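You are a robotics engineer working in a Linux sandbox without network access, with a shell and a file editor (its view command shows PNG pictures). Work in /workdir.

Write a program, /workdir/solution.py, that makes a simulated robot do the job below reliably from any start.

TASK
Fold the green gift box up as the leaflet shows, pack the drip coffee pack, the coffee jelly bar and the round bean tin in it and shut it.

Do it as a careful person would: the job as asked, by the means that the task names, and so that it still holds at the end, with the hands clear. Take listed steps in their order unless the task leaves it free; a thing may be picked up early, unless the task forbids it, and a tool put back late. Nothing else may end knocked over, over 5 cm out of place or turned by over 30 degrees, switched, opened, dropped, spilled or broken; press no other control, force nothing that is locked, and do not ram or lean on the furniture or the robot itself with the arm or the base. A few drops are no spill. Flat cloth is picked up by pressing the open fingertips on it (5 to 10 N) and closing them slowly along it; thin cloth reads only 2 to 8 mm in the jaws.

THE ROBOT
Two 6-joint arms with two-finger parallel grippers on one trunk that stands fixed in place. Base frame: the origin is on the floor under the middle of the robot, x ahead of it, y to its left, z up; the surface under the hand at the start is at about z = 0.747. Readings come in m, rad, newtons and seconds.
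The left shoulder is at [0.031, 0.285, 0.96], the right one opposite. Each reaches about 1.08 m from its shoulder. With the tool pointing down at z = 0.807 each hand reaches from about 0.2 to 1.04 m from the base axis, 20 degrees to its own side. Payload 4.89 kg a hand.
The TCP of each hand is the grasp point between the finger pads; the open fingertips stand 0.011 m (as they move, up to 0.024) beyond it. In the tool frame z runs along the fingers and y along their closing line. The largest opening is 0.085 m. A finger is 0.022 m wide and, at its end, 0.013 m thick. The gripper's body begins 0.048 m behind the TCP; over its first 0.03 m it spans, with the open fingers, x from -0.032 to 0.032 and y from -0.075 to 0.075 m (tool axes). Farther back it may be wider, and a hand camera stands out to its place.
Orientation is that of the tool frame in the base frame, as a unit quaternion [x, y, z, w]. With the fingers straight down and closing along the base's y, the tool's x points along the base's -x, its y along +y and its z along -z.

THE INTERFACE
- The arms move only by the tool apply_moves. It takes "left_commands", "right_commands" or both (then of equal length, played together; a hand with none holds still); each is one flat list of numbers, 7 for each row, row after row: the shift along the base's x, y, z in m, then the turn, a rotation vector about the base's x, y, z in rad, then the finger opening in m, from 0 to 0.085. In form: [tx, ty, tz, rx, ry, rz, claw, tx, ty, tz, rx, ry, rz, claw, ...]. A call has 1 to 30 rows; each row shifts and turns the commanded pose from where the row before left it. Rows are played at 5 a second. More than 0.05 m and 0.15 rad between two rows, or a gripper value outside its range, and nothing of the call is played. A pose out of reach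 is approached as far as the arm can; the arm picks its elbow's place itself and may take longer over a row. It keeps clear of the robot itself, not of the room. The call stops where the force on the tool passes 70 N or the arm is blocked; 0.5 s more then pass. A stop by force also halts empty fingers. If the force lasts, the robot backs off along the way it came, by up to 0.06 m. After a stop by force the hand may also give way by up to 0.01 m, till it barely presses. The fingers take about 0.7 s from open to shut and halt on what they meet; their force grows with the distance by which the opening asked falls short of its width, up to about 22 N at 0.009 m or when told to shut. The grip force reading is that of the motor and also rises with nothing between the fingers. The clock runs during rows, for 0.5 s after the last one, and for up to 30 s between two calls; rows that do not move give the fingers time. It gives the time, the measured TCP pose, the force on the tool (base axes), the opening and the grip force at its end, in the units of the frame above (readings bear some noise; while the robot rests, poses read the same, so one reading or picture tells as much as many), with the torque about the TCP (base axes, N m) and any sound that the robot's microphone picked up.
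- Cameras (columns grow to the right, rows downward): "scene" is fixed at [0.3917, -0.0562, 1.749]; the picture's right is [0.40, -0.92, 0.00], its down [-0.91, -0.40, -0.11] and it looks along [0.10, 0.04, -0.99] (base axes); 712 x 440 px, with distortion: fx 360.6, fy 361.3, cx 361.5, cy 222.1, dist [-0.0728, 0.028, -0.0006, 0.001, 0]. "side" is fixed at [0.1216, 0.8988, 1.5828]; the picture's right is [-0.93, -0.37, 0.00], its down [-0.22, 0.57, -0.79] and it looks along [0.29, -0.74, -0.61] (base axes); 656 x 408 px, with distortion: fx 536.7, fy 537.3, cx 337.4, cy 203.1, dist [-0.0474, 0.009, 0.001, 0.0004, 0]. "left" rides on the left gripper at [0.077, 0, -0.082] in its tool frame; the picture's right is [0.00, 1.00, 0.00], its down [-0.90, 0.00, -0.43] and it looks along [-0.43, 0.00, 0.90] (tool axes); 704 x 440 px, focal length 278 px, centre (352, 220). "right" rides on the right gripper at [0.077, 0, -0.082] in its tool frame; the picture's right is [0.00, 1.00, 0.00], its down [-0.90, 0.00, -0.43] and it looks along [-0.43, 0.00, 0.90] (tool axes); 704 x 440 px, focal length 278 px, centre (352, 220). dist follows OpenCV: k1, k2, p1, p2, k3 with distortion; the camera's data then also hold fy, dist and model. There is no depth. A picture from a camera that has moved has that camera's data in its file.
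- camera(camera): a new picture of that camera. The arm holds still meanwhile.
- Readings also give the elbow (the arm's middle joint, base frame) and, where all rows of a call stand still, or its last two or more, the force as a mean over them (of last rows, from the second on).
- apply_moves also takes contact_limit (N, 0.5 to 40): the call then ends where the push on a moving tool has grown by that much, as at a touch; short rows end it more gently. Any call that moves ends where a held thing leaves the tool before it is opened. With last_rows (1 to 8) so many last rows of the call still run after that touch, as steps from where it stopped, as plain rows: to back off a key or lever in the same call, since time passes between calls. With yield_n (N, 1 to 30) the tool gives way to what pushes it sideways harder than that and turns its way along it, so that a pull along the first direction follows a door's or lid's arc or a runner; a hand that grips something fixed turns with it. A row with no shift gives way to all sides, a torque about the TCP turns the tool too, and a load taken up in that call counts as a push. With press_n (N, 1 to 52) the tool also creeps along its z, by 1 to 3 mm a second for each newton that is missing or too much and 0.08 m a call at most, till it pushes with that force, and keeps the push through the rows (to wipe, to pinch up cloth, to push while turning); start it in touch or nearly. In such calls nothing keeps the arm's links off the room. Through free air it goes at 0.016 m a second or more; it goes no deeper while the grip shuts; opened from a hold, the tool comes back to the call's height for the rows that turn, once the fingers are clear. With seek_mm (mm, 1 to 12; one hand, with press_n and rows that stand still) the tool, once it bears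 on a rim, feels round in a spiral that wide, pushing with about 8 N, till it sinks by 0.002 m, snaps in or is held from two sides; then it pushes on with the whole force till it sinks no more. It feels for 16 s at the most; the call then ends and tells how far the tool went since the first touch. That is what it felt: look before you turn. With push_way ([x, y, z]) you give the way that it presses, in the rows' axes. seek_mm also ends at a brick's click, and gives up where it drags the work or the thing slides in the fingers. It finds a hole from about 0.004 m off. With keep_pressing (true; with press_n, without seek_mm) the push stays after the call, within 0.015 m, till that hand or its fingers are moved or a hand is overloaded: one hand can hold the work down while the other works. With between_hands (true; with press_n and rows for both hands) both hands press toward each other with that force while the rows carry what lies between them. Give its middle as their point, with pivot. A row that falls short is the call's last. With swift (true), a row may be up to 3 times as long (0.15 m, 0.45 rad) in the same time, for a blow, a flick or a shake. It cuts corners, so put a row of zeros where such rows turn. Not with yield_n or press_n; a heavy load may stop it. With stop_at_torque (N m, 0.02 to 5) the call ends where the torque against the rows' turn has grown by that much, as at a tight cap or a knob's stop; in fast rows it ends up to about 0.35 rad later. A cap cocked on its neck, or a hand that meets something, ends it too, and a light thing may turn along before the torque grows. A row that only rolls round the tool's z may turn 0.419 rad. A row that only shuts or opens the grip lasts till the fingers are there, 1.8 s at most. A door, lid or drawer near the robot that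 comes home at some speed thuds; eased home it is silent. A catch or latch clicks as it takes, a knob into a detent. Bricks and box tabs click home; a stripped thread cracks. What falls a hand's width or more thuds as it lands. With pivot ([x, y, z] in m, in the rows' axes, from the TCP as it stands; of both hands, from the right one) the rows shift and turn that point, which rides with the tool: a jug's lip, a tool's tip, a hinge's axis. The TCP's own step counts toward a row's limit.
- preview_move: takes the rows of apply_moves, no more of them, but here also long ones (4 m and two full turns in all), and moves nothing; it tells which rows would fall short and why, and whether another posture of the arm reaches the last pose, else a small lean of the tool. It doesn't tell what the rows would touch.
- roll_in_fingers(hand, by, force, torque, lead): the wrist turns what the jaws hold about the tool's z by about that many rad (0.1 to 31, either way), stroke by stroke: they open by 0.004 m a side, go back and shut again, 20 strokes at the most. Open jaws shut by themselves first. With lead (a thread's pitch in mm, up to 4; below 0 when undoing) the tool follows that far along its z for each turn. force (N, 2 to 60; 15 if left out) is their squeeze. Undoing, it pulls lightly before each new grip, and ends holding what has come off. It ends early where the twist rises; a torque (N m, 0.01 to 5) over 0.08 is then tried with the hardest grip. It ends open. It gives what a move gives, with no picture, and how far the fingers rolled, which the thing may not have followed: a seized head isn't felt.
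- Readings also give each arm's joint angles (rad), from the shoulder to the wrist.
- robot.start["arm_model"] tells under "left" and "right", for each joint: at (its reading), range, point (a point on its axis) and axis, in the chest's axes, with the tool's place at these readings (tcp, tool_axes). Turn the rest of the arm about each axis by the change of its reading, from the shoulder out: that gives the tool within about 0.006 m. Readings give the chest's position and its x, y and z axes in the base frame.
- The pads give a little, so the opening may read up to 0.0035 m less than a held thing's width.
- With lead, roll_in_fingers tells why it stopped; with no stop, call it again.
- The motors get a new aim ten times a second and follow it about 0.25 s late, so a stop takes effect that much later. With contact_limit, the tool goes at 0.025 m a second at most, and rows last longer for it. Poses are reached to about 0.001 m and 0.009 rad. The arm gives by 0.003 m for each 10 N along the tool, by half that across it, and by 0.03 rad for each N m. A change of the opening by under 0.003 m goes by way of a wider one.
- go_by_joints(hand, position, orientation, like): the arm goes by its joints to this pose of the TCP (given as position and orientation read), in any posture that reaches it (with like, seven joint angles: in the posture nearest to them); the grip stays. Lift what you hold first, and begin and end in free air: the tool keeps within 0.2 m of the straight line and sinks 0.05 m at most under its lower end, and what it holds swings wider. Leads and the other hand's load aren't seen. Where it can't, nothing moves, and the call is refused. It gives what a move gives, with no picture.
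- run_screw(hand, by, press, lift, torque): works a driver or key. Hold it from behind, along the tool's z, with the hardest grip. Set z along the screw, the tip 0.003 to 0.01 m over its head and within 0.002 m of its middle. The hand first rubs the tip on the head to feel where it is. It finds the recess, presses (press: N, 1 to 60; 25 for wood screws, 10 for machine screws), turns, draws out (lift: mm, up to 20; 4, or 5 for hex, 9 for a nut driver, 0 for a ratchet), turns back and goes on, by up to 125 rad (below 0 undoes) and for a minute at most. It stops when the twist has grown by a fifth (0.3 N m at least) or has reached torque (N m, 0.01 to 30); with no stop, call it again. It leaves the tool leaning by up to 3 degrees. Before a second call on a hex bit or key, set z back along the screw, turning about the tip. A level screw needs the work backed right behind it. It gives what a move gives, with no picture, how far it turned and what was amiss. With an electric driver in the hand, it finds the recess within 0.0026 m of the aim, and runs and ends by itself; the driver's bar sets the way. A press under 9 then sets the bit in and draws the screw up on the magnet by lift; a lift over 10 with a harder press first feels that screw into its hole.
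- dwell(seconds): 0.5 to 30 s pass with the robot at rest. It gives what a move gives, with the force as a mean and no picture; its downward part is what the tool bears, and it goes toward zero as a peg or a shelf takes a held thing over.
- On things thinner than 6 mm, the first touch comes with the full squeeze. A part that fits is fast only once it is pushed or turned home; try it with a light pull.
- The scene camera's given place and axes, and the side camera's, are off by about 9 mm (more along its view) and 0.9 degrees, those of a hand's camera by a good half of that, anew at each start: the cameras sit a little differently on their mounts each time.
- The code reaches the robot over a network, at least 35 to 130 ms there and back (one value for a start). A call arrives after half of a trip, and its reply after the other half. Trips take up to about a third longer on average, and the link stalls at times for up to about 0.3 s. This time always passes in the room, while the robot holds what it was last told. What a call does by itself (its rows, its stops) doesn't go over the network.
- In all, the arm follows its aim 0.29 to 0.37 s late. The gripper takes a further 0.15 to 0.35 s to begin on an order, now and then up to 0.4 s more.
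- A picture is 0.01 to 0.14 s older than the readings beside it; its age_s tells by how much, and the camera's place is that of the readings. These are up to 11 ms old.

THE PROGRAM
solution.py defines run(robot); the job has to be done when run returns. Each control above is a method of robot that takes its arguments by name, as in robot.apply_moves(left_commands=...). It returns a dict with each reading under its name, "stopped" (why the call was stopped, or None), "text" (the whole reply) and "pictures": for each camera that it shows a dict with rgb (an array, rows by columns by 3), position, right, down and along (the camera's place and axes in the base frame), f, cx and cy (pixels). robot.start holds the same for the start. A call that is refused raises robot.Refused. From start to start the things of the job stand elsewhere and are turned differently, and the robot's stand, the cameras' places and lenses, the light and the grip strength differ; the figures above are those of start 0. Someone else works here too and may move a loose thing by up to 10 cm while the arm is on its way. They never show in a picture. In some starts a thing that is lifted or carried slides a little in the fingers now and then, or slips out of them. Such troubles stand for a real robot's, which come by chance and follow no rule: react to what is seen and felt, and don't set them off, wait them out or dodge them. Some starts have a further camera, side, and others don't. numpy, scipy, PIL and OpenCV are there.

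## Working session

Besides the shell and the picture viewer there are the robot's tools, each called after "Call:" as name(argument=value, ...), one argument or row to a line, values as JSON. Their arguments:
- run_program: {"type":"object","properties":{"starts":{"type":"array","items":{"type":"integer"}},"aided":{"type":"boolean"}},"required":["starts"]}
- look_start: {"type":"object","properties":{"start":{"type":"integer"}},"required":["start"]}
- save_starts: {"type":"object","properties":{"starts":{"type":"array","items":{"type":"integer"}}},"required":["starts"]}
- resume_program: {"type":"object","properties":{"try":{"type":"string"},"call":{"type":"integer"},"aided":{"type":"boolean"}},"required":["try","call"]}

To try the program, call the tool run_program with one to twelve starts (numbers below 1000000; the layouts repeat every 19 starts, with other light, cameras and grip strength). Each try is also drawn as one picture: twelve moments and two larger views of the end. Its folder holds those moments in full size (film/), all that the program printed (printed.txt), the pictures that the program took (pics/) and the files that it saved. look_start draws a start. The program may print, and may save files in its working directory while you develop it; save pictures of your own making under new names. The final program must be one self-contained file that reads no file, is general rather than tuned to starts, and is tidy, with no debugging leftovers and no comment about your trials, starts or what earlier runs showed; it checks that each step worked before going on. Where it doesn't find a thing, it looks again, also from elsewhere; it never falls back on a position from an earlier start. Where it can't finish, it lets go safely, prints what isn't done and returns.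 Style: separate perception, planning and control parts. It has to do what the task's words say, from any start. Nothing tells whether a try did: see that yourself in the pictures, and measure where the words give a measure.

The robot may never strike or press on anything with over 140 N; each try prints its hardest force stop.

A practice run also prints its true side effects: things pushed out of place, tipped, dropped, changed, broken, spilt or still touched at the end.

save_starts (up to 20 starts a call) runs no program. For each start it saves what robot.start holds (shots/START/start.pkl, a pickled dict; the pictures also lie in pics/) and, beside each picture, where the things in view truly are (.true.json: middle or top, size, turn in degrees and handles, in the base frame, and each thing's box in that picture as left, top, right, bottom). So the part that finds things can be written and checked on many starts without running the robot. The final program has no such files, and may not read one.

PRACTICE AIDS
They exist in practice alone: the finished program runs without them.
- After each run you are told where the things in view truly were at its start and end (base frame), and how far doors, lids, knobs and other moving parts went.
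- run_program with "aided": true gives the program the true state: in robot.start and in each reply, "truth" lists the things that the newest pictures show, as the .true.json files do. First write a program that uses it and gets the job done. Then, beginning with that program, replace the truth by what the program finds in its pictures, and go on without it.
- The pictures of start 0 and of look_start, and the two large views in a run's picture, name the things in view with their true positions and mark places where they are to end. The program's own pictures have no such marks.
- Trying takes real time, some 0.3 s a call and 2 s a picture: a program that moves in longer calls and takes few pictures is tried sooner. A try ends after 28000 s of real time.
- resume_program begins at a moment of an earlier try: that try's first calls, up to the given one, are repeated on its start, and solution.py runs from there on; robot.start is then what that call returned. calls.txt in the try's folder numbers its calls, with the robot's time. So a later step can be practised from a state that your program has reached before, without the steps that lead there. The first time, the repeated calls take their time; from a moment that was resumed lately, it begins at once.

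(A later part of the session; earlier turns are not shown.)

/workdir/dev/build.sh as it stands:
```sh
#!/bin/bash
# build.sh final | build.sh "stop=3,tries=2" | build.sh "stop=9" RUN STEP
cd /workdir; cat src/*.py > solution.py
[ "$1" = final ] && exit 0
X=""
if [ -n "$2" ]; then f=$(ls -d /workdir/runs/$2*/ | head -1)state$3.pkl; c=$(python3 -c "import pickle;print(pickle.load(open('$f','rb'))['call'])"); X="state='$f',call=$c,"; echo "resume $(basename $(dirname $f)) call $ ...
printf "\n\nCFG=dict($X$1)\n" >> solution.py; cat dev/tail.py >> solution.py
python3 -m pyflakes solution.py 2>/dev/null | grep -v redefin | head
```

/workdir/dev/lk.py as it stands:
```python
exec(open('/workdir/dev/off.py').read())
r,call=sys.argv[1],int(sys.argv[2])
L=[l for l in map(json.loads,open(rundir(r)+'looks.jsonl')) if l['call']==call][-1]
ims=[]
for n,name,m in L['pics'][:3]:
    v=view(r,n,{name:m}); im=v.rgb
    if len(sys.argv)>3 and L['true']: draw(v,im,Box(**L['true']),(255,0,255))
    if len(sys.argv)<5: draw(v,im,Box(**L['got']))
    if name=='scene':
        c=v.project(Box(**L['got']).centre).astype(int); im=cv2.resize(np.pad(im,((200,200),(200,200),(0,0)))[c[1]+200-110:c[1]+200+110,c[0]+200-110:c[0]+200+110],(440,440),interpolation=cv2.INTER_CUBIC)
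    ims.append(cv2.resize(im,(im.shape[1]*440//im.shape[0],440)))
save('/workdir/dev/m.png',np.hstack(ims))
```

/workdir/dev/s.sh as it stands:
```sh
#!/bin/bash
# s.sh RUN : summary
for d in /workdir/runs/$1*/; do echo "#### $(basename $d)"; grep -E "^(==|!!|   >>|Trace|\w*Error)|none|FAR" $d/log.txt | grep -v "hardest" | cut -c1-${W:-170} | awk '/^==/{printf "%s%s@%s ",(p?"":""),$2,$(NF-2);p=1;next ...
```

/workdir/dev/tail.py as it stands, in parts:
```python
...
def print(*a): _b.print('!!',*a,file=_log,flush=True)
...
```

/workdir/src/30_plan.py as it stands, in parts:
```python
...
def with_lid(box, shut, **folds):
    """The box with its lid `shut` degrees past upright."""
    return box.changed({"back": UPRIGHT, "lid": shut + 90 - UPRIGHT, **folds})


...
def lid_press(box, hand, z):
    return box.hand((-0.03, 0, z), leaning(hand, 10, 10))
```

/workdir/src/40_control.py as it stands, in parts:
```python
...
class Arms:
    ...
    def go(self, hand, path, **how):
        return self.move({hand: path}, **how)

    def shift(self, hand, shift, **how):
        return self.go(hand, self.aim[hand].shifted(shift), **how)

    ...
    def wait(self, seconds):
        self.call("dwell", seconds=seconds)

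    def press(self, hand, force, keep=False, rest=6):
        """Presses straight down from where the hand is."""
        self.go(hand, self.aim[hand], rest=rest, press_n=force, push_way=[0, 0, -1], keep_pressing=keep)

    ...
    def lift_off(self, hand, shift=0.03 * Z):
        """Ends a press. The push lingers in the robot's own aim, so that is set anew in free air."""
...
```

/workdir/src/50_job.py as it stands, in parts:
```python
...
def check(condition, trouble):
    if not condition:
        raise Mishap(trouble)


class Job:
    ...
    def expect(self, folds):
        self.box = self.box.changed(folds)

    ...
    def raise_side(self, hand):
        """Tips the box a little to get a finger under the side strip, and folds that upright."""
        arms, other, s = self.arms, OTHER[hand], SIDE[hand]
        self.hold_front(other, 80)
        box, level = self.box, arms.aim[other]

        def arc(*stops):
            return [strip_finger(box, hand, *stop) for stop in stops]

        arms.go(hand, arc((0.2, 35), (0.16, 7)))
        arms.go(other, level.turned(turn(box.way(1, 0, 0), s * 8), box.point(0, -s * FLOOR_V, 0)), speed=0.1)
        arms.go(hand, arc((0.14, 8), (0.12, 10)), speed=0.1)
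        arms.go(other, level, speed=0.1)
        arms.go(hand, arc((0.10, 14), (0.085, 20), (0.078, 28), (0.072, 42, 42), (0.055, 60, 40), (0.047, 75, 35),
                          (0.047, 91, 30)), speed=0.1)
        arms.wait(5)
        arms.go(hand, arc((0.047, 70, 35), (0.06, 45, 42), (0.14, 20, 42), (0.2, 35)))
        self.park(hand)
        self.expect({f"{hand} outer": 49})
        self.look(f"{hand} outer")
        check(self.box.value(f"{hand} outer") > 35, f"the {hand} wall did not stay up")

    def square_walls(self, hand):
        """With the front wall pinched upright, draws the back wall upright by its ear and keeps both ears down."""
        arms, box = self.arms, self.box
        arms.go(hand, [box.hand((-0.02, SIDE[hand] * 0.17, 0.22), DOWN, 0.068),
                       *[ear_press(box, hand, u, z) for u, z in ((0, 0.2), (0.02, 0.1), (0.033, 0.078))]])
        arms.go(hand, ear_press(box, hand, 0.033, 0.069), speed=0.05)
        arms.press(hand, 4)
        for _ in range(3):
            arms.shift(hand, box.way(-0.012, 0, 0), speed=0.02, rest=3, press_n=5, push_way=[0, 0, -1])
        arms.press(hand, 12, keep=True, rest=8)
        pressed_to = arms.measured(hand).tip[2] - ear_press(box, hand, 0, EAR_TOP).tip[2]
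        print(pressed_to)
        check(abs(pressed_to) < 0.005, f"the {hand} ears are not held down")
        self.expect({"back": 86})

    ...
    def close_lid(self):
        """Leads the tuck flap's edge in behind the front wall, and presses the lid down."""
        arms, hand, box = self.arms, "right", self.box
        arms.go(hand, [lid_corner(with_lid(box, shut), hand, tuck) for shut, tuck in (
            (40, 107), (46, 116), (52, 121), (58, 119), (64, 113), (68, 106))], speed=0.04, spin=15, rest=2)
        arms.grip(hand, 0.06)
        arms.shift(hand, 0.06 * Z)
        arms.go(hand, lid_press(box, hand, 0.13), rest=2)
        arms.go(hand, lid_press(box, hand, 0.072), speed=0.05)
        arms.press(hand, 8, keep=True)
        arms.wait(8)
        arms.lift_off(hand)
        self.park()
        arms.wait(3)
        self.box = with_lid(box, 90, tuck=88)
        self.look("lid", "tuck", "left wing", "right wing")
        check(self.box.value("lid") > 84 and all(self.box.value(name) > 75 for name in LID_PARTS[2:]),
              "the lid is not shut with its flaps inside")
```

```bash
cd /workdir && python3 - <<'E'
p='src/50_job.py'; s=open(p).read()
s=s.replace("        print(pressed_to)\n","")
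s=s.replace("check(abs(pressed_to) < 0.005,","check(-0.006 < pressed_to < 0.003,")
s=s.replace('''        arms.go(hand, lid_press(box, hand, 0.072), speed=0.05)
        arms.press(hand, 8, keep=True)
        arms.wait(8)
        arms.lift_off(hand)
''','''        arms.go(hand, lid_press(box, hand, 0.069), speed=0.04)
        arms.wait(8)
        arms.shift(hand, 0.05 * Z)
''')
s=s.replace('''self.expect({f"{hand} outer": 49})''','''self.expect({f"{hand} outer": 49, f"{hand} bridge": 8})''')
s=s.replace('''self.box = with_lid(box, 90, tuck=88)''','''self.box = with_lid(box, 92, tuck=87)''')
open(p,'w').write(s)
E
dev/build.sh "tries=2"
```

```text
(no output)
```

Call:
run_program(
  starts=[0,2,4,5,7,13,14,18],
  aided=true,
)

```text
start 0: the program ran to its end; ended at 704 s after 459 calls; force stops 0; side effects: none; picture: runs/043_start0/film.png
truly, at the start (base frame, m): green gift box middle [0.391, -0.059, 0.748], turned -87.0 degrees; drip coffee pack middle [0.584, 0.166, 0.758], turned -165.0 degrees; green gift box inside top [0.395, -0.058, 0.749], turned -87.0 degrees; coffee jelly bar middle [0.552, 0.256, 0.757], turned 16.0 degrees; round bean tin middle [0.524, -0.28, 0.758], turned -25.0 degrees; green gift box right lid wing middle [0.573, -0.155, 0.748], turned to 0.0 degrees (shut 90.0, open 0.0); green gift box right back ear middle [0.484, -0.167, 0.748], turned to 0.0 degrees (shut 90.0, open 0.0); green gift box lid middle [0.566, -0.049, 0.748], turned to -0.0 degrees (shut 90.0, open 0.0); green gift box tuck flap middle [0.649, -0.044, 0.748], turned to -0.0 degrees (shut 90.0, open 0.0); green gift box right wall top middle [0.4, -0.216, 0.748], turned to 0.0 degrees (shut 90.0, open 0.0); green gift box right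 inner wall middle [0.402, -0.249, 0.748], turned to 0.0 degrees (shut 90.0, open 0.0); green gift box right outer wall middle [0.398, -0.181, 0.748], turned to -0.0 degrees (shut 90.0, open 0.0); green gift box back wall middle [0.479, -0.054, 0.748], turned to -0.0 degrees (shut 90.0, open 0.0); leaflet middle [0.759, -0.46, 0.88], turned -90.0 degrees; green gift box left lid wing middle [0.561, 0.058, 0.748], turned to 0.0 degrees (shut 90.0, open 0.0); green gift box left back ear middle [0.471, 0.059, 0.748], turned to 0.0 degrees (shut 90.0, open 0.0)
truly, at the end (base frame, m): green gift box middle [0.545, 0.077, 0.748], turned -93.0 degrees; drip coffee pack middle [0.541, 0.127, 0.76], turned -178.0 degrees; green gift box inside top [0.549, 0.077, 0.749], turned -93.0 degrees; coffee jelly bar middle [0.539, 0.008, 0.759], turned -3.0 degrees; round bean tin middle [0.524, -0.28, 0.758], turned -25.0 degrees; green gift box right lid wing middle [0.606, -0.033, 0.867], turned to -1.1 degrees (shut 90.0, open 0.0); green gift box left lid wing middle [0.618, 0.18, 0.867], turned to 0.2 degrees (shut 90.0, open 0.0); green gift box tuck flap middle [0.626, 0.073, 0.948], turned to 0.2 degrees (shut 90.0, open 0.0); green gift box left wall top middle [0.55, 0.166, 0.812], turned to 88.1 degrees (shut 90.0, open 0.0); green gift box right wall top middle [0.54, -0.011, 0.812], turned to 89.7 degrees (shut 90.0, open 0.0); green gift box left outer wall middle [0.55, 0.168, 0.78], turned to 89.6 degrees (shut 90.0, open 0.0); green gift box right outer wall middle [0.54, -0.014, 0.78], turned to 89.6 degrees (shut 90.0, open 0.0); green gift box left inner wall middle [0.55, 0.163, 0.781], turned to 91.2 degrees (shut 90.0, open 0.0); green gift box right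 inner wall middle [0.54, -0.009, 0.781], turned to 90.7 degrees (shut 90.0, open 0.0); green gift box left front ear middle [0.52, 0.168, 0.778], turned to 89.5 degrees (shut 90.0, open 0.0); green gift box right back ear middle [0.571, -0.013, 0.778], turned to 89.5 degrees (shut 90.0, open 0.0)
truly, parts that move: green gift box right lid wing turns from 90 (shut) to 0 (open) degrees: 0 at the start, -8.3 to 0.2 on the way, -1.1 at the end; green gift box right back ear turns from 90 (shut) to 0 (open) degrees: 0 at the start, 0 to 137.5 on the way, 89.5 at the end; green gift box lid turns from 90 (shut) to 0 (open) degrees: -0 at the start, -18 to 4.1 on the way, -10.3 at the end; green gift box tuck flap turns from 90 (shut) to 0 (open) degrees: -0 at the start, -0 to 0.3 on the way, 0.2 at the end; green gift box right wall top turns from 90 (shut) to 0 (open) degrees: 0 at the start, 0 to 103.5 on the way, 89.7 at the end; green gift box right inner wall turns from 90 (shut) to 0 (open) degrees: 0 at the start, 0 to 106.6 on the way, 90.7 at the end; green gift box right outer wall turns from 90 (shut) to 0 (open) degrees: -0 at the start, -0 to 92.7 on the way, 89.6 at the end; green gift box back wall turns from 90 (shut) to 0 (open) degrees: -0 at the start, -0.1 to 89.9 on the way, 89.8 at the end
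FAILED pack the coffee jelly bar

start 2: the program ran to its end; ended at 681 s after 432 calls; force stops 0; side effects: none; picture: runs/043_start2/film.png
truly, at the start (base frame, m): green gift box middle [0.577, 0.059, 0.748], turned -86.0 degrees; drip coffee pack middle [0.732, 0.291, 0.758], turned 34.0 degrees; green gift box inside top [0.581, 0.059, 0.749], turned -86.0 degrees; coffee jelly bar middle [0.576, 0.313, 0.758], turned 148.0 degrees; round bean tin middle [0.675, -0.263, 0.758], turned 147.0 degrees; green gift box right inner wall middle [0.591, -0.132, 0.748], turned to -0.0 degrees (shut 90.0, open 0.0); green gift box right wall top middle [0.589, -0.098, 0.748], turned to -0.0 degrees (shut 90.0, open 0.0); green gift box left inner wall middle [0.562, 0.249, 0.748], turned to -0.0 degrees (shut 90.0, open 0.0); green gift box right back ear middle [0.671, -0.048, 0.748], turned to 0.0 degrees (shut 90.0, open 0.0); green gift box right outer wall middle [0.586, -0.064, 0.748], turned to -0.0 degrees (shut 90.0, open 0.0); green gift box left wall top middle [0.565, 0.215, 0.748], turned to -0.0 degrees (shut 90.0, open 0.0); green gift box left back ear middle [0.654, 0.178, 0.748], turned to 0.0 degrees (shut 90.0, open 0.0); green gift box left lid wing middle [0.744, 0.178, 0.748], turned to 0.0 degrees (shut 90.0, open 0.0); green gift box right lid wing middle [0.76, -0.034, 0.748], turned to 0.0 degrees (shut 90.0, open 0.0); green gift box left outer wall middle [0.567, 0.181, 0.748], turned to -0.0 degrees (shut 90.0, open 0.0); green gift box right front ear middle [0.499, -0.061, 0.748], turned to -0.0 degrees (shut 90.0, open 0.0)
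truly, at the end (base frame, m): green gift box middle [0.59, 0.07, 0.748], turned -87.0 degrees; drip coffee pack middle [0.589, 0.115, 0.76], turned 4.0 degrees; green gift box inside top [0.594, 0.07, 0.749], turned -87.0 degrees; coffee jelly bar middle [0.594, 0.004, 0.759], turned -176.0 degrees; round bean tin middle [0.593, 0.06, 0.76], turned 147.0 degrees; green gift box left wall top middle [0.585, 0.159, 0.812], turned to 88.5 degrees (shut 90.0, open 0.0); green gift box right wall top middle [0.595, -0.019, 0.812], turned to 88.9 degrees (shut 90.0, open 0.0); green gift box left lid wing middle [0.585, 0.153, 0.788], turned to 89.0 degrees (shut 90.0, open 0.0); green gift box left outer wall middle [0.585, 0.161, 0.78], turned to 89.6 degrees (shut 90.0, open 0.0); green gift box right lid wing middle [0.595, -0.013, 0.788], turned to 88.9 degrees (shut 90.0, open 0.0); green gift box left inner wall middle [0.585, 0.156, 0.781], turned to 90.8 degrees (shut 90.0, open 0.0); green gift box left back ear middle [0.616, 0.16, 0.778], turned to 89.5 degrees (shut 90.0, open 0.0); green gift box right outer wall middle [0.595, -0.021, 0.78], turned to 89.6 degrees (shut 90.0, open 0.0); green gift box right inner wall middle [0.595, -0.016, 0.781], turned to 90.6 degrees (shut 90.0, open 0.0); green gift box left front ear middle [0.554, 0.157, 0.779], turned to 89.5 degrees (shut 90.0, open 0.0); green gift box right front ear middle [0.563, -0.02, 0.779], turned to 89.5 degrees (shut 90.0, open 0.0)
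truly, parts that move: green gift box right inner wall turns from 90 (shut) to 0 (open) degrees: -0 at the start, -0 to 96.8 on the way, 90.6 at the end; green gift box right wall top turns from 90 (shut) to 0 (open) degrees: -0 at the start, -0 to 102.6 on the way, 88.9 at the end; green gift box left inner wall turns from 90 (shut) to 0 (open) degrees: -0 at the start, -0 to 96.3 on the way, 90.8 at the end; green gift box right back ear turns from 90 (shut) to 0 (open) degrees: 0 at the start, 0 to 140.4 on the way, 89.5 at the end; green gift box right outer wall turns from 90 (shut) to 0 (open) degrees: -0 at the start, -0 to 90.3 on the way, 89.6 at the end; green gift box left wall top turns from 90 (shut) to 0 (open) degrees: -0 at the start, -0 to 102.5 on the way, 88.5 at the end; green gift box left back ear turns from 90 (shut) to 0 (open) degrees: 0 at the start, 0 to 137.3 on the way, 89.5 at the end; green gift box left lid wing turns from 90 (shut) to 0 (open) degrees: 0 at the start, 0 to 92.1 on the way, 89 at the end
END

start 4: the program ran to its end; ended at 720 s after 498 calls; force stops 0; side effects: none; picture: runs/043_start4/film.png
truly, at the start (base frame, m): green gift box middle [0.591, 0.075, 0.748], turned -53.0 degrees; drip coffee pack middle [0.657, 0.33, 0.759], turned -118.0 degrees; green gift box inside top [0.594, 0.078, 0.749], turned -53.0 degrees; coffee jelly bar middle [0.762, 0.303, 0.759], turned -56.0 degrees; round bean tin middle [0.691, -0.338, 0.758], turned 154.0 degrees; green gift box right inner wall middle [0.705, -0.078, 0.748], turned to -0.0 degrees (shut 90.0, open 0.0); green gift box right front ear middle [0.589, -0.067, 0.748], turned to -0.0 degrees (shut 90.0, open 0.0); green gift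 box right wall top middle [0.685, -0.051, 0.748], turned to -0.0 degrees (shut 90.0, open 0.0); green gift box right outer wall middle [0.664, -0.023, 0.748], turned to -0.0 degrees (shut 90.0, open 0.0); leaflet middle [0.909, -0.41, 0.88], turned -90.0 degrees; green gift box right back ear middle [0.727, 0.036, 0.748], turned to -0.0 degrees (shut 90.0, open 0.0); green gift box left lid wing middle [0.668, 0.266, 0.748], turned to -0.0 degrees (shut 90.0, open 0.0); green gift box left back ear middle [0.592, 0.218, 0.748], turned to 0.0 degrees (shut 90.0, open 0.0); green gift box left inner wall middle [0.476, 0.228, 0.748], turned to -0.0 degrees (shut 90.0, open 0.0); green gift box front wall middle [0.52, 0.023, 0.748], turned to -0.0 degrees (shut 90.0, open 0.0); green gift box left wall top middle [0.496, 0.201, 0.748], turned to -0.0 degrees (shut 90.0, open 0.0)
truly, at the end (base frame, m): green gift box middle [0.612, 0.065, 0.748], turned -90.0 degrees; drip coffee pack middle [0.606, 0.113, 0.76], turned -172.0 degrees; green gift box inside top [0.616, 0.065, 0.749], turned -90.0 degrees; coffee jelly bar middle [0.614, 0.012, 0.759], turned -1.0 degrees; round bean tin middle [0.609, 0.057, 0.76], turned 152.0 degrees; green gift box left wall top middle [0.612, 0.154, 0.812], turned to 89.3 degrees (shut 90.0, open 0.0); green gift box right wall top middle [0.612, -0.024, 0.812], turned to 88.4 degrees (shut 90.0, open 0.0); green gift box left lid wing middle [0.615, 0.148, 0.789], turned to 89.0 degrees (shut 90.0, open 0.0); green gift box right lid wing middle [0.616, -0.018, 0.789], turned to 89.0 degrees (shut 90.0, open 0.0); green gift box left outer wall middle [0.612, 0.156, 0.78], turned to 89.6 degrees (shut 90.0, open 0.0); green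 gift box left inner wall middle [0.612, 0.151, 0.781], turned to 90.0 degrees (shut 90.0, open 0.0); green gift box right outer wall middle [0.612, -0.026, 0.78], turned to 89.6 degrees (shut 90.0, open 0.0); green gift box left front ear middle [0.58, 0.154, 0.779], turned to 89.5 degrees (shut 90.0, open 0.0); green gift box left back ear middle [0.645, 0.154, 0.78], turned to 89.5 degrees (shut 90.0, open 0.0); green gift box right inner wall middle [0.612, -0.021, 0.781], turned to 91.0 degrees (shut 90.0, open 0.0); green gift box right back ear middle [0.645, -0.023, 0.78], turned to 89.5 degrees (shut 90.0, open 0.0)
truly, parts that move: green gift box right inner wall turns from 90 (shut) to 0 (open) degrees: -0 at the start, -0 to 102.4 on the way, 91 at the end; green gift box right front ear turns from 90 (shut) to 0 (open) degrees: -0 at the start, -0 to 128 on the way, 89.5 at the end; green gift box right wall top turns from 90 (shut) to 0 (open) degrees: -0 at the start, -0 to 91.6 on the way, 88.4 at the end; green gift box right outer wall turns from 90 (shut) to 0 (open) degrees: -0 at the start, -0 to 91.4 on the way, 89.6 at the end; green gift box right back ear turns from 90 (shut) to 0 (open) degrees: -0 at the start, -0 to 143 on the way, 89.5 at the end; green gift box left lid wing turns from 90 (shut) to 0 (open) degrees: -0 at the start, -0.1 to 92 on the way, 89 at the end; green gift box left back ear turns from 90 (shut) to 0 (open) degrees: 0 at the start, 0 to 138.5 on the way, 89.5 at the end; green gift box left inner wall turns from 90 (shut) to 0 (open) degrees: -0 at the start, -0 to 101.7 on the way, 90 at the end
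END

start 5: the program ran to its end; ended at 629 s after 438 calls; force stops 0; side effects: none; picture: runs/043_start5/film.png
truly, at the start (base frame, m): green gift box middle [0.719, 0.025, 0.748], turned 125.0 degrees; drip coffee pack middle [0.633, 0.453, 0.758], turned 66.0 degrees; green gift box inside top [0.715, 0.022, 0.749], turned 125.0 degrees; coffee jelly bar middle [0.96, 0.32, 0.757], turned -126.0 degrees; round bean tin middle [0.655, -0.379, 0.758], turned 170.0 degrees; green gift box tuck flap middle [0.508, -0.125, 0.748], turned to -0.0 degrees (shut 90.0, open 0.0); green gift box lid middle [0.576, -0.077, 0.748], turned to -0.0 degrees (shut 90.0, open 0.0); green gift box left lid wing middle [0.637, -0.164, 0.748], turned to 0.0 degrees (shut 90.0, open 0.0); green gift box right inner wall middle [0.608, 0.18, 0.748], turned to 0.0 degrees (shut 90.0, open 0.0); green gift box right wall top middle [0.628, 0.153, 0.748], turned to 0.0 degrees (shut 90.0, open 0.0); green gift box right lid wing middle [0.514, 0.01, 0.748], turned to 0.0 degrees (shut 90.0, open 0.0); green gift box back wall middle [0.647, -0.026, 0.748], turned to -0.0 degrees (shut 90.0, open 0.0); green gift box left back ear middle [0.714, -0.118, 0.748], turned to 0.0 degrees (shut 90.0, open 0.0); green gift box right outer wall middle [0.648, 0.125, 0.748], turned to -0.0 degrees (shut 90.0, open 0.0); green gift box right front ear middle [0.724, 0.167, 0.748], turned to -0.0 degrees (shut 90.0, open 0.0); green gift box right back ear middle [0.583, 0.067, 0.748], turned to 0.0 degrees (shut 90.0, open 0.0)
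truly, at the end (base frame, m): green gift box middle [0.757, 0.053, 0.748], turned -92.0 degrees; drip coffee pack middle [0.749, 0.105, 0.76], turned -3.0 degrees; green gift box inside top [0.761, 0.053, 0.749], turned -92.0 degrees; coffee jelly bar middle [0.746, 0.002, 0.759], turned -180.0 degrees; round bean tin middle [0.742, 0.047, 0.76], turned 170.0 degrees; green gift box left lid wing middle [0.761, 0.136, 0.838], turned to 87.9 degrees (shut 90.0, open 0.0); green gift box right lid wing middle [0.756, -0.03, 0.838], turned to 87.9 degrees (shut 90.0, open 0.0); green gift box left wall top middle [0.76, 0.142, 0.812], turned to 88.3 degrees (shut 90.0, open 0.0); green gift box right wall top middle [0.755, -0.036, 0.812], turned to 87.2 degrees (shut 90.0, open 0.0); green gift box tuck flap middle [0.722, 0.054, 0.915], turned to 1.4 degrees (shut 90.0, open 0.0); green gift box left outer wall middle [0.76, 0.144, 0.78], turned to 89.6 degrees (shut 90.0, open 0.0); green gift box right outer wall middle [0.755, -0.038, 0.78], turned to 89.6 degrees (shut 90.0, open 0.0); green gift box left inner wall middle [0.76, 0.139, 0.781], turned to 91.0 degrees (shut 90.0, open 0.0); green gift box right inner wall middle [0.755, -0.033, 0.781], turned to 92.4 degrees (shut 90.0, open 0.0); green gift box left front ear middle [0.728, 0.143, 0.779], turned to 89.5 degrees (shut 90.0, open 0.0); green gift box right back ear middle [0.786, -0.036, 0.779], turned to 89.5 degrees (shut 90.0, open 0.0)
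truly, parts that move: green gift box tuck flap turns from 90 (shut) to 0 (open) degrees: -0 at the start, -0 to 2.8 on the way, 1.4 at the end; green gift box lid turns from 90 (shut) to 0 (open) degrees: -0 at the start, -7.6 to 55.5 on the way, 41.8 at the end; green gift box left lid wing turns from 90 (shut) to 0 (open) degrees: 0 at the start, 0 to 92.9 on the way, 87.9 at the end; green gift box right inner wall turns from 90 (shut) to 0 (open) degrees: 0 at the start, 0 to 93.1 on the way, 92.4 at the end; green gift box right wall top turns from 90 (shut) to 0 (open) degrees: 0 at the start, 0 to 103.2 on the way, 87.2 at the end; green gift box right lid wing turns from 90 (shut) to 0 (open) degrees: 0 at the start, -9.8 to 95.1 on the way, 87.9 at the end; green gift box back wall turns from 90 (shut) to 0 (open) degrees: -0 at the start, -0 to 134.5 on the way, 89.6 at the end; green gift box left back ear turns from 90 (shut) to 0 (open) degrees: 0 at the start, 0 to 137.8 on the way, 89.5 at the end
FAILED shut the lid

start 7: the program ran to its end; ended at 723 s after 498 calls; force stops 0; side effects: none; picture: runs/043_start7/film.png
truly, at the start (base frame, m): green gift box middle [0.696, 0.031, 0.748], turned -69.0 degrees; drip coffee pack middle [0.672, 0.372, 0.758], turned 31.0 degrees; green gift box inside top [0.7, 0.033, 0.749], turned -69.0 degrees; coffee jelly bar middle [0.81, 0.257, 0.757], turned 35.0 degrees; round bean tin middle [0.635, -0.395, 0.758], turned -12.0 degrees; green gift box right front ear middle [0.656, -0.105, 0.748], turned to -0.0 degrees (shut 90.0, open 0.0); green gift box front wall middle [0.614, 0.0, 0.748], turned to 0.0 degrees (shut 90.0, open 0.0); green gift box right outer wall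 middle [0.74, -0.084, 0.748], turned to -0.0 degrees (shut 90.0, open 0.0); green gift box right wall top middle [0.752, -0.116, 0.748], turned to 0.0 degrees (shut 90.0, open 0.0); green gift box right inner wall middle [0.764, -0.147, 0.748], turned to 0.0 degrees (shut 90.0, open 0.0); green gift box left front ear middle [0.575, 0.106, 0.748], turned to -0.0 degrees (shut 90.0, open 0.0); green gift box left inner wall middle [0.628, 0.21, 0.748], turned to 0.0 degrees (shut 90.0, open 0.0); green gift box left wall top middle [0.64, 0.178, 0.748], turned to 0.0 degrees (shut 90.0, open 0.0); green gift box right back ear middle [0.817, -0.044, 0.748], turned to 0.0 degrees (shut 90.0, open 0.0); green gift box left outer wall middle [0.653, 0.146, 0.748], turned to -0.0 degrees (shut 90.0, open 0.0); green gift box back wall middle [0.779, 0.063, 0.748], turned to -0.0 degrees (shut 90.0, open 0.0)
truly, at the end (base frame, m): green gift box middle [0.664, 0.066, 0.748], turned -87.0 degrees; drip coffee pack middle [0.655, 0.113, 0.76], turned 12.0 degrees; green gift box inside top [0.668, 0.066, 0.749], turned -87.0 degrees; coffee jelly bar middle [0.665, 0.013, 0.759], turned -1.0 degrees; round bean tin middle [0.665, 0.057, 0.769], turned -11.0 degrees; green gift box left wall top middle [0.659, 0.154, 0.812], turned to 88.5 degrees (shut 90.0, open 0.0); green gift box right wall top middle [0.668, -0.023, 0.812], turned to 89.1 degrees (shut 90.0, open 0.0); green gift box left lid wing middle [0.662, 0.149, 0.788], turned to 89.0 degrees (shut 90.0, open 0.0); green gift box right lid wing middle [0.67, -0.017, 0.788], turned to 89.0 degrees (shut 90.0, open 0.0); green gift box left outer wall middle [0.659, 0.157, 0.78], turned to 89.6 degrees (shut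 90.0, open 0.0); green gift box right outer wall middle [0.668, -0.025, 0.78], turned to 89.6 degrees (shut 90.0, open 0.0); green gift box left inner wall middle [0.659, 0.152, 0.781], turned to 90.9 degrees (shut 90.0, open 0.0); green gift box left back ear middle [0.691, 0.156, 0.779], turned to 89.5 degrees (shut 90.0, open 0.0); green gift box right inner wall middle [0.668, -0.02, 0.781], turned to 90.3 degrees (shut 90.0, open 0.0); green gift box right front ear middle [0.637, -0.024, 0.779], turned to 89.5 degrees (shut 90.0, open 0.0); green gift box left front ear middle [0.627, 0.153, 0.779], turned to 89.5 degrees (shut 90.0, open 0.0)
truly, parts that move: green gift box right front ear turns from 90 (shut) to 0 (open) degrees: -0 at the start, -0 to 136.3 on the way, 89.5 at the end; green gift box front wall turns from 90 (shut) to 0 (open) degrees: 0 at the start, -26.7 to 135.9 on the way, 89.1 at the end; green gift box right outer wall turns from 90 (shut) to 0 (open) degrees: -0 at the start, -0 to 92.7 on the way, 89.6 at the end; green gift box right wall top turns from 90 (shut) to 0 (open) degrees: 0 at the start, 0 to 93.9 on the way, 89.1 at the end; green gift box right inner wall turns from 90 (shut) to 0 (open) degrees: 0 at the start, 0 to 107.5 on the way, 90.3 at the end; green gift box left front ear turns from 90 (shut) to 0 (open) degrees: -0 at the start, -0 to 133.8 on the way, 89.5 at the end; green gift box left inner wall turns from 90 (shut) to 0 (open) degrees: 0 at the start, 0 to 107.2 on the way, 90.9 at the end; green gift box left wall top turns from 90 (shut) to 0 (open) degrees: 0 at the start, 0 to 95.8 on the way, 88.5 at the end
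END

start 13: the program ran to its end; ended at 730 s after 497 calls; force stops 0; side effects: none; picture: runs/043_start13/film.png
truly, at the start (base frame, m): green gift box middle [0.715, 0.079, 0.748], turned -129.0 degrees; drip coffee pack middle [0.646, 0.267, 0.758], turned -55.0 degrees; green gift box inside top [0.718, 0.076, 0.749], turned -129.0 degrees; coffee jelly bar middle [0.861, 0.333, 0.757], turned -118.0 degrees; round bean tin middle [0.728, -0.373, 0.758], turned -95.0 degrees; green gift box left front ear middle [0.718, 0.221, 0.748], turned to -0.0 degrees (shut 90.0, open 0.0); green gift box front wall middle [0.646, 0.133, 0.748], turned to 0.0 degrees (shut 90.0, open 0.0); green gift box right lid wing middle [0.786, -0.114, 0.748], turned to 0.0 degrees (shut 90.0, open 0.0); green gift box right inner wall middle [0.596, -0.071, 0.748], turned to 0.0 degrees (shut 90.0, open 0.0); green gift box right back ear middle [0.712, -0.064, 0.748], turned to 0.0 degrees (shut 90.0, open 0.0); green gift box right wall top middle [0.617, -0.045, 0.748], turned to 0.0 degrees (shut 90.0, open 0.0); green gift box left outer wall middle [0.791, 0.175, 0.748], turned to -0.0 degrees (shut 90.0, open 0.0); green gift box left wall top middle [0.813, 0.202, 0.748], turned to 0.0 degrees (shut 90.0, open 0.0); green gift box right outer wall middle [0.638, -0.018, 0.748], turned to -0.0 degrees (shut 90.0, open 0.0); green gift box left inner wall middle [0.834, 0.228, 0.748], turned to 0.0 degrees (shut 90.0, open 0.0); green gift box right front ear middle [0.577, 0.044, 0.748], turned to -0.0 degrees (shut 90.0, open 0.0)
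truly, at the end (base frame, m): green gift box middle [0.714, 0.037, 0.748], turned -86.0 degrees; drip coffee pack middle [0.705, 0.084, 0.76], turned 5.0 degrees; green gift box inside top [0.718, 0.037, 0.749], turned -86.0 degrees; coffee jelly bar middle [0.718, -0.022, 0.759], turned -179.0 degrees; round bean tin middle [0.708, 0.022, 0.76], turned -93.0 degrees; green gift box left lid wing middle [0.714, 0.12, 0.832], turned to 88.1 degrees (shut 90.0, open 0.0); green gift box right lid wing middle [0.724, -0.046, 0.832], turned to 88.1 degrees (shut 90.0, open 0.0); green gift box left wall top middle [0.708, 0.125, 0.812], turned to 89.0 degrees (shut 90.0, open 0.0); green gift box right wall top middle [0.719, -0.052, 0.812], turned to 88.3 degrees (shut 90.0, open 0.0); green gift box tuck flap middle [0.671, 0.034, 0.9], turned to 15.0 degrees (shut 90.0, open 0.0); green gift box left outer wall middle [0.708, 0.128, 0.78], turned to 89.6 degrees (shut 90.0, open 0.0); green gift box left back ear middle [0.743, 0.127, 0.781], turned to 89.5 degrees (shut 90.0, open 0.0); green gift box left inner wall middle [0.708, 0.123, 0.781], turned to 90.4 degrees (shut 90.0, open 0.0); green gift box right outer wall middle [0.719, -0.054, 0.78], turned to 89.6 degrees (shut 90.0, open 0.0); green gift box right inner wall middle [0.719, -0.049, 0.781], turned to 91.1 degrees (shut 90.0, open 0.0); green gift box right front ear middle [0.688, -0.054, 0.779], turned to 89.5 degrees (shut 90.0, open 0.0)
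truly, parts that move: green gift box left front ear turns from 90 (shut) to 0 (open) degrees: -0 at the start, -0 to 137.3 on the way, 89.5 at the end; green gift box front wall turns from 90 (shut) to 0 (open) degrees: 0 at the start, -25.2 to 136.6 on the way, 89 at the end; green gift box right lid wing turns from 90 (shut) to 0 (open) degrees: 0 at the start, -9.1 to 95.4 on the way, 88.1 at the end; green gift box right inner wall turns from 90 (shut) to 0 (open) degrees: 0 at the start, 0 to 93 on the way, 91.1 at the end; green gift box right back ear turns from 90 (shut) to 0 (open) degrees: 0 at the start, 0 to 141.4 on the way, 89.5 at the end; green gift box right wall top turns from 90 (shut) to 0 (open) degrees: 0 at the start, -0.1 to 103.2 on the way, 88.3 at the end; green gift box left outer wall turns from 90 (shut) to 0 (open) degrees: -0 at the start, -0.5 to 90.4 on the way, 89.6 at the end; green gift box left wall top turns from 90 (shut) to 0 (open) degrees: 0 at the start, 0 to 103.3 on the way, 89 at the end
FAILED shut the lid

start 14: the program ran to its end; ended at 786 s after 519 calls; force stops 0; side effects: none; picture: runs/043_start14/film.png
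truly, at the start (base frame, m): green gift box middle [0.748, -0.01, 0.748], turned -36.0 degrees; drip coffee pack middle [0.669, 0.207, 0.758], turned 22.0 degrees; green gift box inside top [0.75, -0.007, 0.749], turned -36.0 degrees; coffee jelly bar middle [0.822, 0.326, 0.757], turned -119.0 degrees; round bean tin middle [0.707, -0.296, 0.758], turned -104.0 degrees; green gift box left lid wing middle [0.765, 0.194, 0.748], turned to 0.0 degrees (shut 90.0, open 0.0); green gift box front wall middle [0.696, -0.081, 0.748], turned to 0.0 degrees (shut 90.0, open 0.0); green gift box left back ear middle [0.707, 0.126, 0.748], turned to 0.0 degrees (shut 90.0, open 0.0); green gift box left front ear middle [0.605, -0.013, 0.748], turned to -0.0 degrees (shut 90.0, open 0.0); green gift box right front ear middle [0.788, -0.147, 0.748], turned to -0.0 degrees (shut 90.0, open 0.0); green gift box left inner wall middle [0.593, 0.102, 0.748], turned to -0.0 degrees (shut 90.0, open 0.0); green gift box left wall top middle [0.621, 0.082, 0.748], turned to -0.0 degrees (shut 90.0, open 0.0); green gift box left outer wall middle [0.648, 0.062, 0.748], turned to -0.0 degrees (shut 90.0, open 0.0); green gift box lid middle [0.851, 0.131, 0.748], turned to -0.0 degrees (shut 90.0, open 0.0); green gift box tuck flap middle [0.9, 0.198, 0.748], turned to -0.0 degrees (shut 90.0, open 0.0); green gift box back wall middle [0.8, 0.061, 0.748], turned to -0.0 degrees (shut 90.0, open 0.0)
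truly, at the end (base frame, m): green gift box middle [0.678, 0.014, 0.748], turned -86.0 degrees; drip coffee pack middle [0.668, 0.066, 0.76], turned 11.0 degrees; green gift box inside top [0.682, 0.014, 0.749], turned -86.0 degrees; coffee jelly bar middle [0.674, -0.036, 0.759], turned 176.0 degrees; round bean tin middle [0.678, 0.009, 0.76], turned -103.0 degrees; green gift box left wall top middle [0.671, 0.103, 0.812], turned to 88.6 degrees (shut 90.0, open 0.0); green gift box right wall top middle [0.684, -0.074, 0.812], turned to 88.9 degrees (shut 90.0, open 0.0); green gift box left lid wing middle [0.666, 0.097, 0.807], turned to 88.7 degrees (shut 90.0, open 0.0); green gift box right lid wing middle [0.679, -0.069, 0.807], turned to 88.7 degrees (shut 90.0, open 0.0); green gift box left outer wall middle [0.671, 0.105, 0.78], turned to 89.6 degrees (shut 90.0, open 0.0); green gift box right outer wall middle [0.685, -0.077, 0.78], turned to 89.6 degrees (shut 90.0, open 0.0); green gift box left inner wall middle [0.671, 0.1, 0.781], turned to 90.8 degrees (shut 90.0, open 0.0); green gift box left back ear middle [0.702, 0.105, 0.778], turned to 89.5 degrees (shut 90.0, open 0.0); green gift box right front ear middle [0.653, -0.077, 0.779], turned to 89.5 degrees (shut 90.0, open 0.0); green gift box right inner wall middle [0.684, -0.071, 0.781], turned to 90.4 degrees (shut 90.0, open 0.0); green gift box left front ear middle [0.639, 0.1, 0.779], turned to 89.5 degrees (shut 90.0, open 0.0)
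truly, parts that move: green gift box left lid wing turns from 90 (shut) to 0 (open) degrees: 0 at the start, 0 to 93.4 on the way, 88.7 at the end; green gift box front wall turns from 90 (shut) to 0 (open) degrees: 0 at the start, -25.3 to 136.3 on the way, 88.9 at the end; green gift box left back ear turns from 90 (shut) to 0 (open) degrees: 0 at the start, 0 to 138.6 on the way, 89.5 at the end; green gift box left front ear turns from 90 (shut) to 0 (open) degrees: -0 at the start, -0.2 to 136.3 on the way, 89.5 at the end; green gift box right front ear turns from 90 (shut) to 0 (open) degrees: -0 at the start, -0 to 132.9 on the way, 89.5 at the end; green gift box left inner wall turns from 90 (shut) to 0 (open) degrees: -0 at the start, -0 to 94 on the way, 90.8 at the end; green gift box left wall top turns from 90 (shut) to 0 (open) degrees: -0 at the start, -0.1 to 103.6 on the way, 88.6 at the end; green gift box left outer wall turns from 90 (shut) to 0 (open) degrees: -0 at the start, -0 to 92.6 on the way, 89.6 at the end
FAILED shut the lid

start 18: the program ran to its end; ended at 706 s after 488 calls; force stops 0; side effects: none; picture: runs/043_start18/film.png
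truly, at the start (base frame, m): green gift box middle [0.549, 0.042, 0.748], turned -149.0 degrees; drip coffee pack middle [0.638, 0.279, 0.758], turned 162.0 degrees; green gift box inside top [0.551, 0.038, 0.749], turned -149.0 degrees; coffee jelly bar middle [0.491, 0.367, 0.757], turned 136.0 degrees; round bean tin middle [0.6, -0.309, 0.758], turned 116.0 degrees; green gift box lid middle [0.637, -0.109, 0.748], turned to -0.0 degrees (shut 90.0, open 0.0); green gift box right lid wing middle [0.546, -0.164, 0.748], turned to 0.0 degrees (shut 90.0, open 0.0); green gift box back wall middle [0.593, -0.034, 0.748], turned to -0.0 degrees (shut 90.0, open 0.0); green gift box right back ear middle [0.495, -0.09, 0.748], turned to 0.0 degrees (shut 90.0, open 0.0); green gift box tuck flap middle [0.68, -0.181, 0.748], turned to -0.0 degrees (shut 90.0, open 0.0); green gift box left lid wing middle [0.73, -0.056, 0.748], turned to 0.0 degrees (shut 90.0, open 0.0); green gift box left back ear middle [0.69, 0.025, 0.748], turned to 0.0 degrees (shut 90.0, open 0.0); green gift box right outer wall middle [0.443, -0.021, 0.748], turned to -0.0 degrees (shut 90.0, open 0.0); green gift box right wall top middle [0.413, -0.038, 0.748], turned to -0.0 degrees (shut 90.0, open 0.0); green gift box left front ear middle [0.602, 0.174, 0.748], turned to -0.0 degrees (shut 90.0, open 0.0); green gift box right inner wall middle [0.384, -0.055, 0.748], turned to -0.0 degrees (shut 90.0, open 0.0)
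truly, at the end (base frame, m): green gift box middle [0.614, 0.033, 0.748], turned -105.0 degrees; drip coffee pack middle [0.625, 0.088, 0.76], turned 167.0 degrees; green gift box inside top [0.617, 0.032, 0.749], turned -105.0 degrees; coffee jelly bar middle [0.596, -0.018, 0.759], turned 166.0 degrees; round bean tin middle [0.605, 0.028, 0.76], turned 105.0 degrees; green gift box left lid wing middle [0.632, 0.114, 0.831], turned to 88.1 degrees (shut 90.0, open 0.0); green gift box right lid wing middle [0.589, -0.047, 0.831], turned to 88.1 degrees (shut 90.0, open 0.0); green gift box tuck flap middle [0.566, 0.045, 0.903], turned to 1.5 degrees (shut 90.0, open 0.0); green gift box left wall top middle [0.637, 0.118, 0.812], turned to 88.8 degrees (shut 90.0, open 0.0); green gift box right wall top middle [0.591, -0.053, 0.812], turned to 88.6 degrees (shut 90.0, open 0.0); green gift box left front ear middle [0.606, 0.126, 0.779], turned to 89.5 degrees (shut 90.0, open 0.0); green gift box right back ear middle [0.62, -0.061, 0.778], turned to 89.5 degrees (shut 90.0, open 0.0); green gift box left outer wall middle [0.637, 0.12, 0.78], turned to 89.6 degrees (shut 90.0, open 0.0); green gift box right outer wall middle [0.59, -0.055, 0.78], turned to 89.6 degrees (shut 90.0, open 0.0); green gift box left inner wall middle [0.636, 0.115, 0.781], turned to 90.5 degrees (shut 90.0, open 0.0); green gift box right inner wall middle [0.591, -0.05, 0.781], turned to 90.8 degrees (shut 90.0, open 0.0)
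truly, parts that move: green gift box lid turns from 90 (shut) to 0 (open) degrees: -0 at the start, -6.3 to 67.2 on the way, 47.6 at the end; green gift box right lid wing turns from 90 (shut) to 0 (open) degrees: 0 at the start, -9.2 to 94.5 on the way, 88.1 at the end; green gift box back wall turns from 90 (shut) to 0 (open) degrees: -0 at the start, -0.1 to 91.2 on the way, 91.1 at the end; green gift box right back ear turns from 90 (shut) to 0 (open) degrees: 0 at the start, 0 to 141.7 on the way, 89.5 at the end; green gift box tuck flap turns from 90 (shut) to 0 (open) degrees: -0 at the start, -0 to 3.8 on the way, 1.5 at the end; green gift box left lid wing turns from 90 (shut) to 0 (open) degrees: 0 at the start, -0.4 to 93.4 on the way, 88.1 at the end; green gift box left back ear turns from 90 (shut) to 0 (open) degrees: 0 at the start, 0 to 139.1 on the way, 89.5 at the end; green gift box right outer wall turns from 90 (shut) to 0 (open) degrees: -0 at the start, -0.5 to 91 on the way, 89.6 at the end
FAILED shut the lid
```

```bash
cd /workdir; dev/s.sh 043 | grep -v -E "held thing left|heard: click, click"
```

```text
#### 043_start0
0@0 1@15 2@58 3@101 4@121 5@156 6@180 7@208 8@223 9@248 
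!! Trying again: the left inner wall did not come flat.
10@326 
11@359 12@378 13@406 
!! Trying again: the coffee jelly bar is not in its place.
!! Trying again: the coffee jelly bar is not in the fingers.
!! FAILED pack the coffee jelly bar it failed at every try

#### 043_start13
0@0 1@15 2@63 3@106 4@126 5@161 6@185 7@213 8@228 9@253 
10@292 
11@325 12@325 13@353 14@381 15@407 
LOOK 445 look:1050<fold_tuck:1468 FAR ag0.20 d1.0 e(-37.0,3.3,58.6) lb=53/89 ba=93/84 li=35/67 tu=97/16
LOOK 449 look:1050<fold_tuck:1468 FAR ag0.19 d0.6 e(-8.1,-1.5,13.3) rbe=83/90 lb=53/89 ba=92/84 li=36/67 tu=101/16
LOOK 453 look:1050<fold_tuck:1468 FAR ag0.20 d0.6 e(-23.0,-6.7,30.7) lb=53/89 ba=93/84 li=35/67 tu=101/16
!! Trying again: the box was not seen as it should be.
LOOK 480 look:1050<close_in:1061 FAR ag0.55 d0.4 e(1.5,0.9,-0.2) rw=80/88 lb=53/89 li=60/53
!! Trying again: the box does not stay where it is.
!! FAILED shut the lid it failed at every try

#### 043_start14
0@0 1@15 2@65 3@121 4@141 5@176 6@200 7@228 8@243 9@268 
10@306 
11@339 12@339 13@367 14@395 15@421 
!! Trying again: a wing is outside the walls.
!! Trying again: the lid is not shut with its flaps inside.
!! FAILED shut the lid it failed at every try

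#### 043_start18
0@0 1@15 2@58 3@101 4@121 5@156 6@180 7@208 8@223 9@248 
10@286 
11@319 12@319 13@347 14@375 15@401 
LOOK 439 look:1050<fold_tuck:1468 FAR ag0.21 d0.9 e(-33.6,7.8,-28.1) li=35/59 rw=80/88 tu=100/1 lfe=83/90 lo=83/90 rfe=83/90
LOOK 443 look:1050<fold_tuck:1468 FAR ag0.18 d0.5 e(-42.7,-8.0,71.3) li=45/59 rw=82/88 rbe=81/90 tu=100/1 lfe=82/90 rfe=83/90
LOOK 447 look:1050<fold_tuck:1468 FAR ag0.21 d0.5 e(-42.4,-8.7,71.7) li=39/59 rw=82/88 rbe=78/90 tu=100/1 rb=95/88 lfe=82/90 ri=99/91 rfe=83/90
!! Trying again: the box was not seen as it should be.
LOOK 464 look:1050<close_in:1061 FAR ag0.70 d0.3 e(0.1,0.1,-0.1) li=46/62 rw=81/88 rbe=83/90 ri=97/91 rfe=83/90
LOOK 469 look:1050<close_in:1061 FAR ag0.70 d0.3 e(-0.9,-0.3,-0.1) li=47/61 rw=82/88 ri=97/91 rfe=83/90
LOOK 472 look:1050<close_in:1061 FAR ag0.68 d0.2 e(-0.9,0.1,-0.2) li=45/61 rw=81/88 ri=97/91 rfe=83/90
LOOK 475 look:1050<close_in:1061 FAR ag0.68 d0.2 e(0.2,0.4,-0.7) li=44/61 rw=81/88 ri=98/91 rfe=82/90
!! Trying again: the box was not seen as it should be.
!! FAILED shut the lid it failed at every try

#### 043_start2
0@0 1@15 2@38 3@81 4@101 5@136 6@160 7@188 8@203 9@228 
10@266 
11@300 12@300 13@328 14@356 15@382 end@432 
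#### 043_start4
0@0 1@15 2@58 3@127 4@147 5@182 6@206 7@234 8@249 9@274 
10@314 
11@348 12@348 13@376 14@404 
15@448 end@498 
#### 043_start5
0@0 1@15 2@18 3@61 4@82 5@117 6@141 7@169 8@184 9@209 
10@247 
11@279 12@279 13@307 14@335 15@361 
!! Trying again: a wing is outside the walls.
LOOK 408 look:1050<close_in:1061 FAR ag0.65 d0.3 e(-0.4,-2.3,0.5) tu=-4/2 li=44/55 rb=94/87 lbe=83/90
LOOK 411 look:1050<close_in:1061 FAR ag0.61 d0.2 e(-1.1,-0.3,0.4) rb=95/87
!! Trying again: the box does not stay where it is.
!! FAILED shut the lid it failed at every try

#### 043_start7
0@0 1@15 
!! Trying again: the coffee jelly bar does not stay where it is.
2@89 3@132 4@152 5@187 6@211 7@239 8@254 9@279 
10@316 
11@348 12@348 13@376 
14@422 15@448 end@498 
```

```bash
cd /workdir; cat > dev/st.sh <<'E'
#!/bin/bash
# st.sh RUN_startN STEP [lines] : one step's log, goods hidden unless G=1
d=$(ls -d /workdir/runs/$1*/|head -1); echo "#### $(basename $d)"
sed -n "/^== $2 /,/^== $(($2+1)) /p" $d/log.txt | sed -E 's/<[a-z_]+:[0-9]+//; s/^ +//; s/ [0-9]+s / /; s/look:[0-9]+ //' | { [ -z "$G" ] && sed -E 's/ (cof|jel|bea)=\([^)]*\)//g' || cat; } | head -${3:-60} | tail -n +${4:-2} | cut -c1-${W:-140}
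E
chmod +x dev/st.sh; for s in 13 18 5; do dev/st.sh 043_start$s 15 27; done
```

```text
#### 043_start13
408 close_in:1060 L[-1,1,1]w40.4 R[0,0,0]w40.4 
LOOK 411 ag0.79 d0.3 e(-2.8,-0.6,0.8) lb=54/88
412 fold_wings:1432 L[0,-1,0]w40.4 R[-1,0,1]w40.4 
413 fold_wings:1433 L[-1,0,0]w4.8 R[0,1,0]w4.8 
414 fold_wings:1435 L[0,0,1]w4.8 R[0,0,0]w4.8 x=635 y=47 rw=95 lw=91
415 fold_wings:1436 L[0,2,-1]w2.3 R[1,-2,1]w1.9 lw=93
416 fold_wings:1439 L[-2,1,6]w2.3 R[2,-2,4]w1.9 x=639 rw=93
417 fold_wings:1440  yaw=-2
418 fold_wings:1441 L[0,1,1]w2.3 R[0,-1,0]w1.9 x=641 yaw=0 li=32
419 fold_wings:1442 L[0,0,0]w30.1 lw=87
420 fold_wings:1442 L[0,0,0]w30.1 
421 fold_wings:1442 L[0,0,0]w30.1 ba=90
LOOK 424 ag0.87 d0.2 e(2.1,0.5,-0.2) lb=53/88
425 fold_wings:1445 L[0,-1,0]w0.2 
426 fold_wings:1446 L[0,1,0]w0.2 lw=99
427 fold_wings:1447 L[-3,1,11]w0.2 lw=94
428 fold_wings:1448 R[1,-3,1]w1.9 yaw=-2 lw=99
429 fold_wings:1449 R[0,0,1]w29.9 rw=88 li=39
430 fold_wings:1449 R[0,0,0]w29.9 
431 fold_wings:1449 R[0,-1,-1]w29.9 ba=88
LOOK 434 ag0.79 d0.2 e(1.3,-0.5,0.5) rw=90/88 lb=53/89 lw=86/99
435 fold_tuck:1457 R[0,0,1]w50.0
436 fold_tuck:1459 R[0,0,2]w50.0 x=652 y=50 yaw=5 li=74 lw=114 tu=15
437 fold_tuck:1462  
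438 fold_tuck:1463 R[0,0,1]w50.0 li=71 lw=108
439 fold_tuck:1464 L[1,0,0]w0.2 li=67 lw=94 tu=17
#### 043_start18
402 close_in:1060 L[0,0,0]w40.3 R[0,1,-1]w40.0 
LOOK 405 ag0.82 d0.3 e(-0.5,0.7,0.0) rfe=83/90
406 fold_wings:1432 L[0,0,0]w40.3 R[0,-1,0]w40.0 
407 fold_wings:1433 L[0,0,0]w5.1 R[-1,-1,0]w4.5 
408 fold_wings:1435 L[1,0,0]w5.1 R[0,0,0]w4.5 rw=93 lw=90
409 fold_wings:1436 L[0,-2,0]w1.7 R[0,1,0]w2.0 lw=93
410 fold_wings:1439 L[2,-4,4]w1.7 R[0,4,0]w2.0 x=548 y=53
411 fold_wings:1440  
412 fold_wings:1441 L[-1,-4,1]w1.7 R[0,5,0]w2.0
413 fold_wings:1442 L[0,-1,0]w30.0 x=551 y=51 lw=86
414 fold_wings:1442 L[1,0,-1]w30.0 
415 fold_wings:1442 L[0,0,0]w30.0 
LOOK 418 ag0.80 d0.2 e(1.0,0.0,0.2) rbe=82/90 lfe=81/90 rfe=82/90
419 fold_wings:1445 L[0,0,0]w0.0 
420 fold_wings:1446 L[0,0,1]w0.0 lw=88
421 fold_wings:1447 L[-2,3,8]w0.0 y=49
422 fold_wings:1448 R[-1,-3,-1]w2.0 lw=90
423 fold_wings:1449 R[0,1,0]w29.9 rw=87 lw=88
424 fold_wings:1449 R[0,1,0]w29.9 
425 fold_wings:1449 R[0,0,-1]w29.9 ba=91
LOOK 428 ag0.78 d0.2 e(0.8,-0.8,0.1) rw=82/87 lw=90/88 lfe=82/90 rfe=83/90
429 fold_tuck:1457 R[-1,1,0]w49.9 y=39
430 fold_tuck:1459 R[0,0,1]w49.9 tu=2
431 fold_tuck:1462  
432 fold_tuck:1463 R[0,-1,-1]w49.9 x=549 yaw=0
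433 fold_tuck:1464 L[0,1,0]w0.0 
#### 043_start5
362 close_in:1060 L[0,-1,0]w40.1 R[0,0,0]w40.5 
LOOK 365 ag0.73 d0.3 e(1.7,0.0,0.4) rb=95/87
366 fold_wings:1432 L[1,-1,0]w40.1 R[1,1,0]w40.5 
367 fold_wings:1433 L[0,-1,1]w6.0 R[0,0,0]w5.1 
368 fold_wings:1435 L[0,1,1]w5.5 R[0,0,1]w5.1 x=638 lw=90 rw=94
369 fold_wings:1436 L[-1,1,0]w1.9 R[0,0,0]w1.9 lw=93
370 fold_wings:1439 L[1,0,3]w1.9 R[-1,0,0]w1.9 x=642
371 fold_wings:1440  
372 fold_wings:1441 L[0,1,0]w1.9 R[1,-2,0]w1.9 x=644 y=57
373 fold_wings:1442 L[1,0,1]w30.0 lw=86
374 fold_wings:1442 L[1,1,0]w30.0 
375 fold_wings:1442 L[0,1,0]w30.0 ba=90
LOOK 378 ag0.84 d0.2 e(0.6,0.7,-0.3) rb=95/87
379 fold_wings:1445 L[0,0,0]w0.2 
380 fold_wings:1446 L[0,0,0]w0.2 
381 fold_wings:1447 L[-2,1,11]w0.2 
382 fold_wings:1448 R[1,-3,2]w1.9 
383 fold_wings:1449 R[0,0,-1]w29.9 rw=87
384 fold_wings:1449 R[0,1,1]w29.9 
385 fold_wings:1449 R[0,0,1]w29.9 
LOOK 388 ag0.89 d0.2 e(0.4,-0.6,-0.3) lw=74/87 rb=95/87 rw=88/87
!! Trying again: a wing is outside the walls.
389 withdraw:1077 L[0,0,0]w0.2 
390 withdraw:1077 L[1,0,0]w0.2 
391 withdraw:1078 L[0,0,0]w0.2 
392 withdraw:1076 R[0,0,0]w44.4 
```

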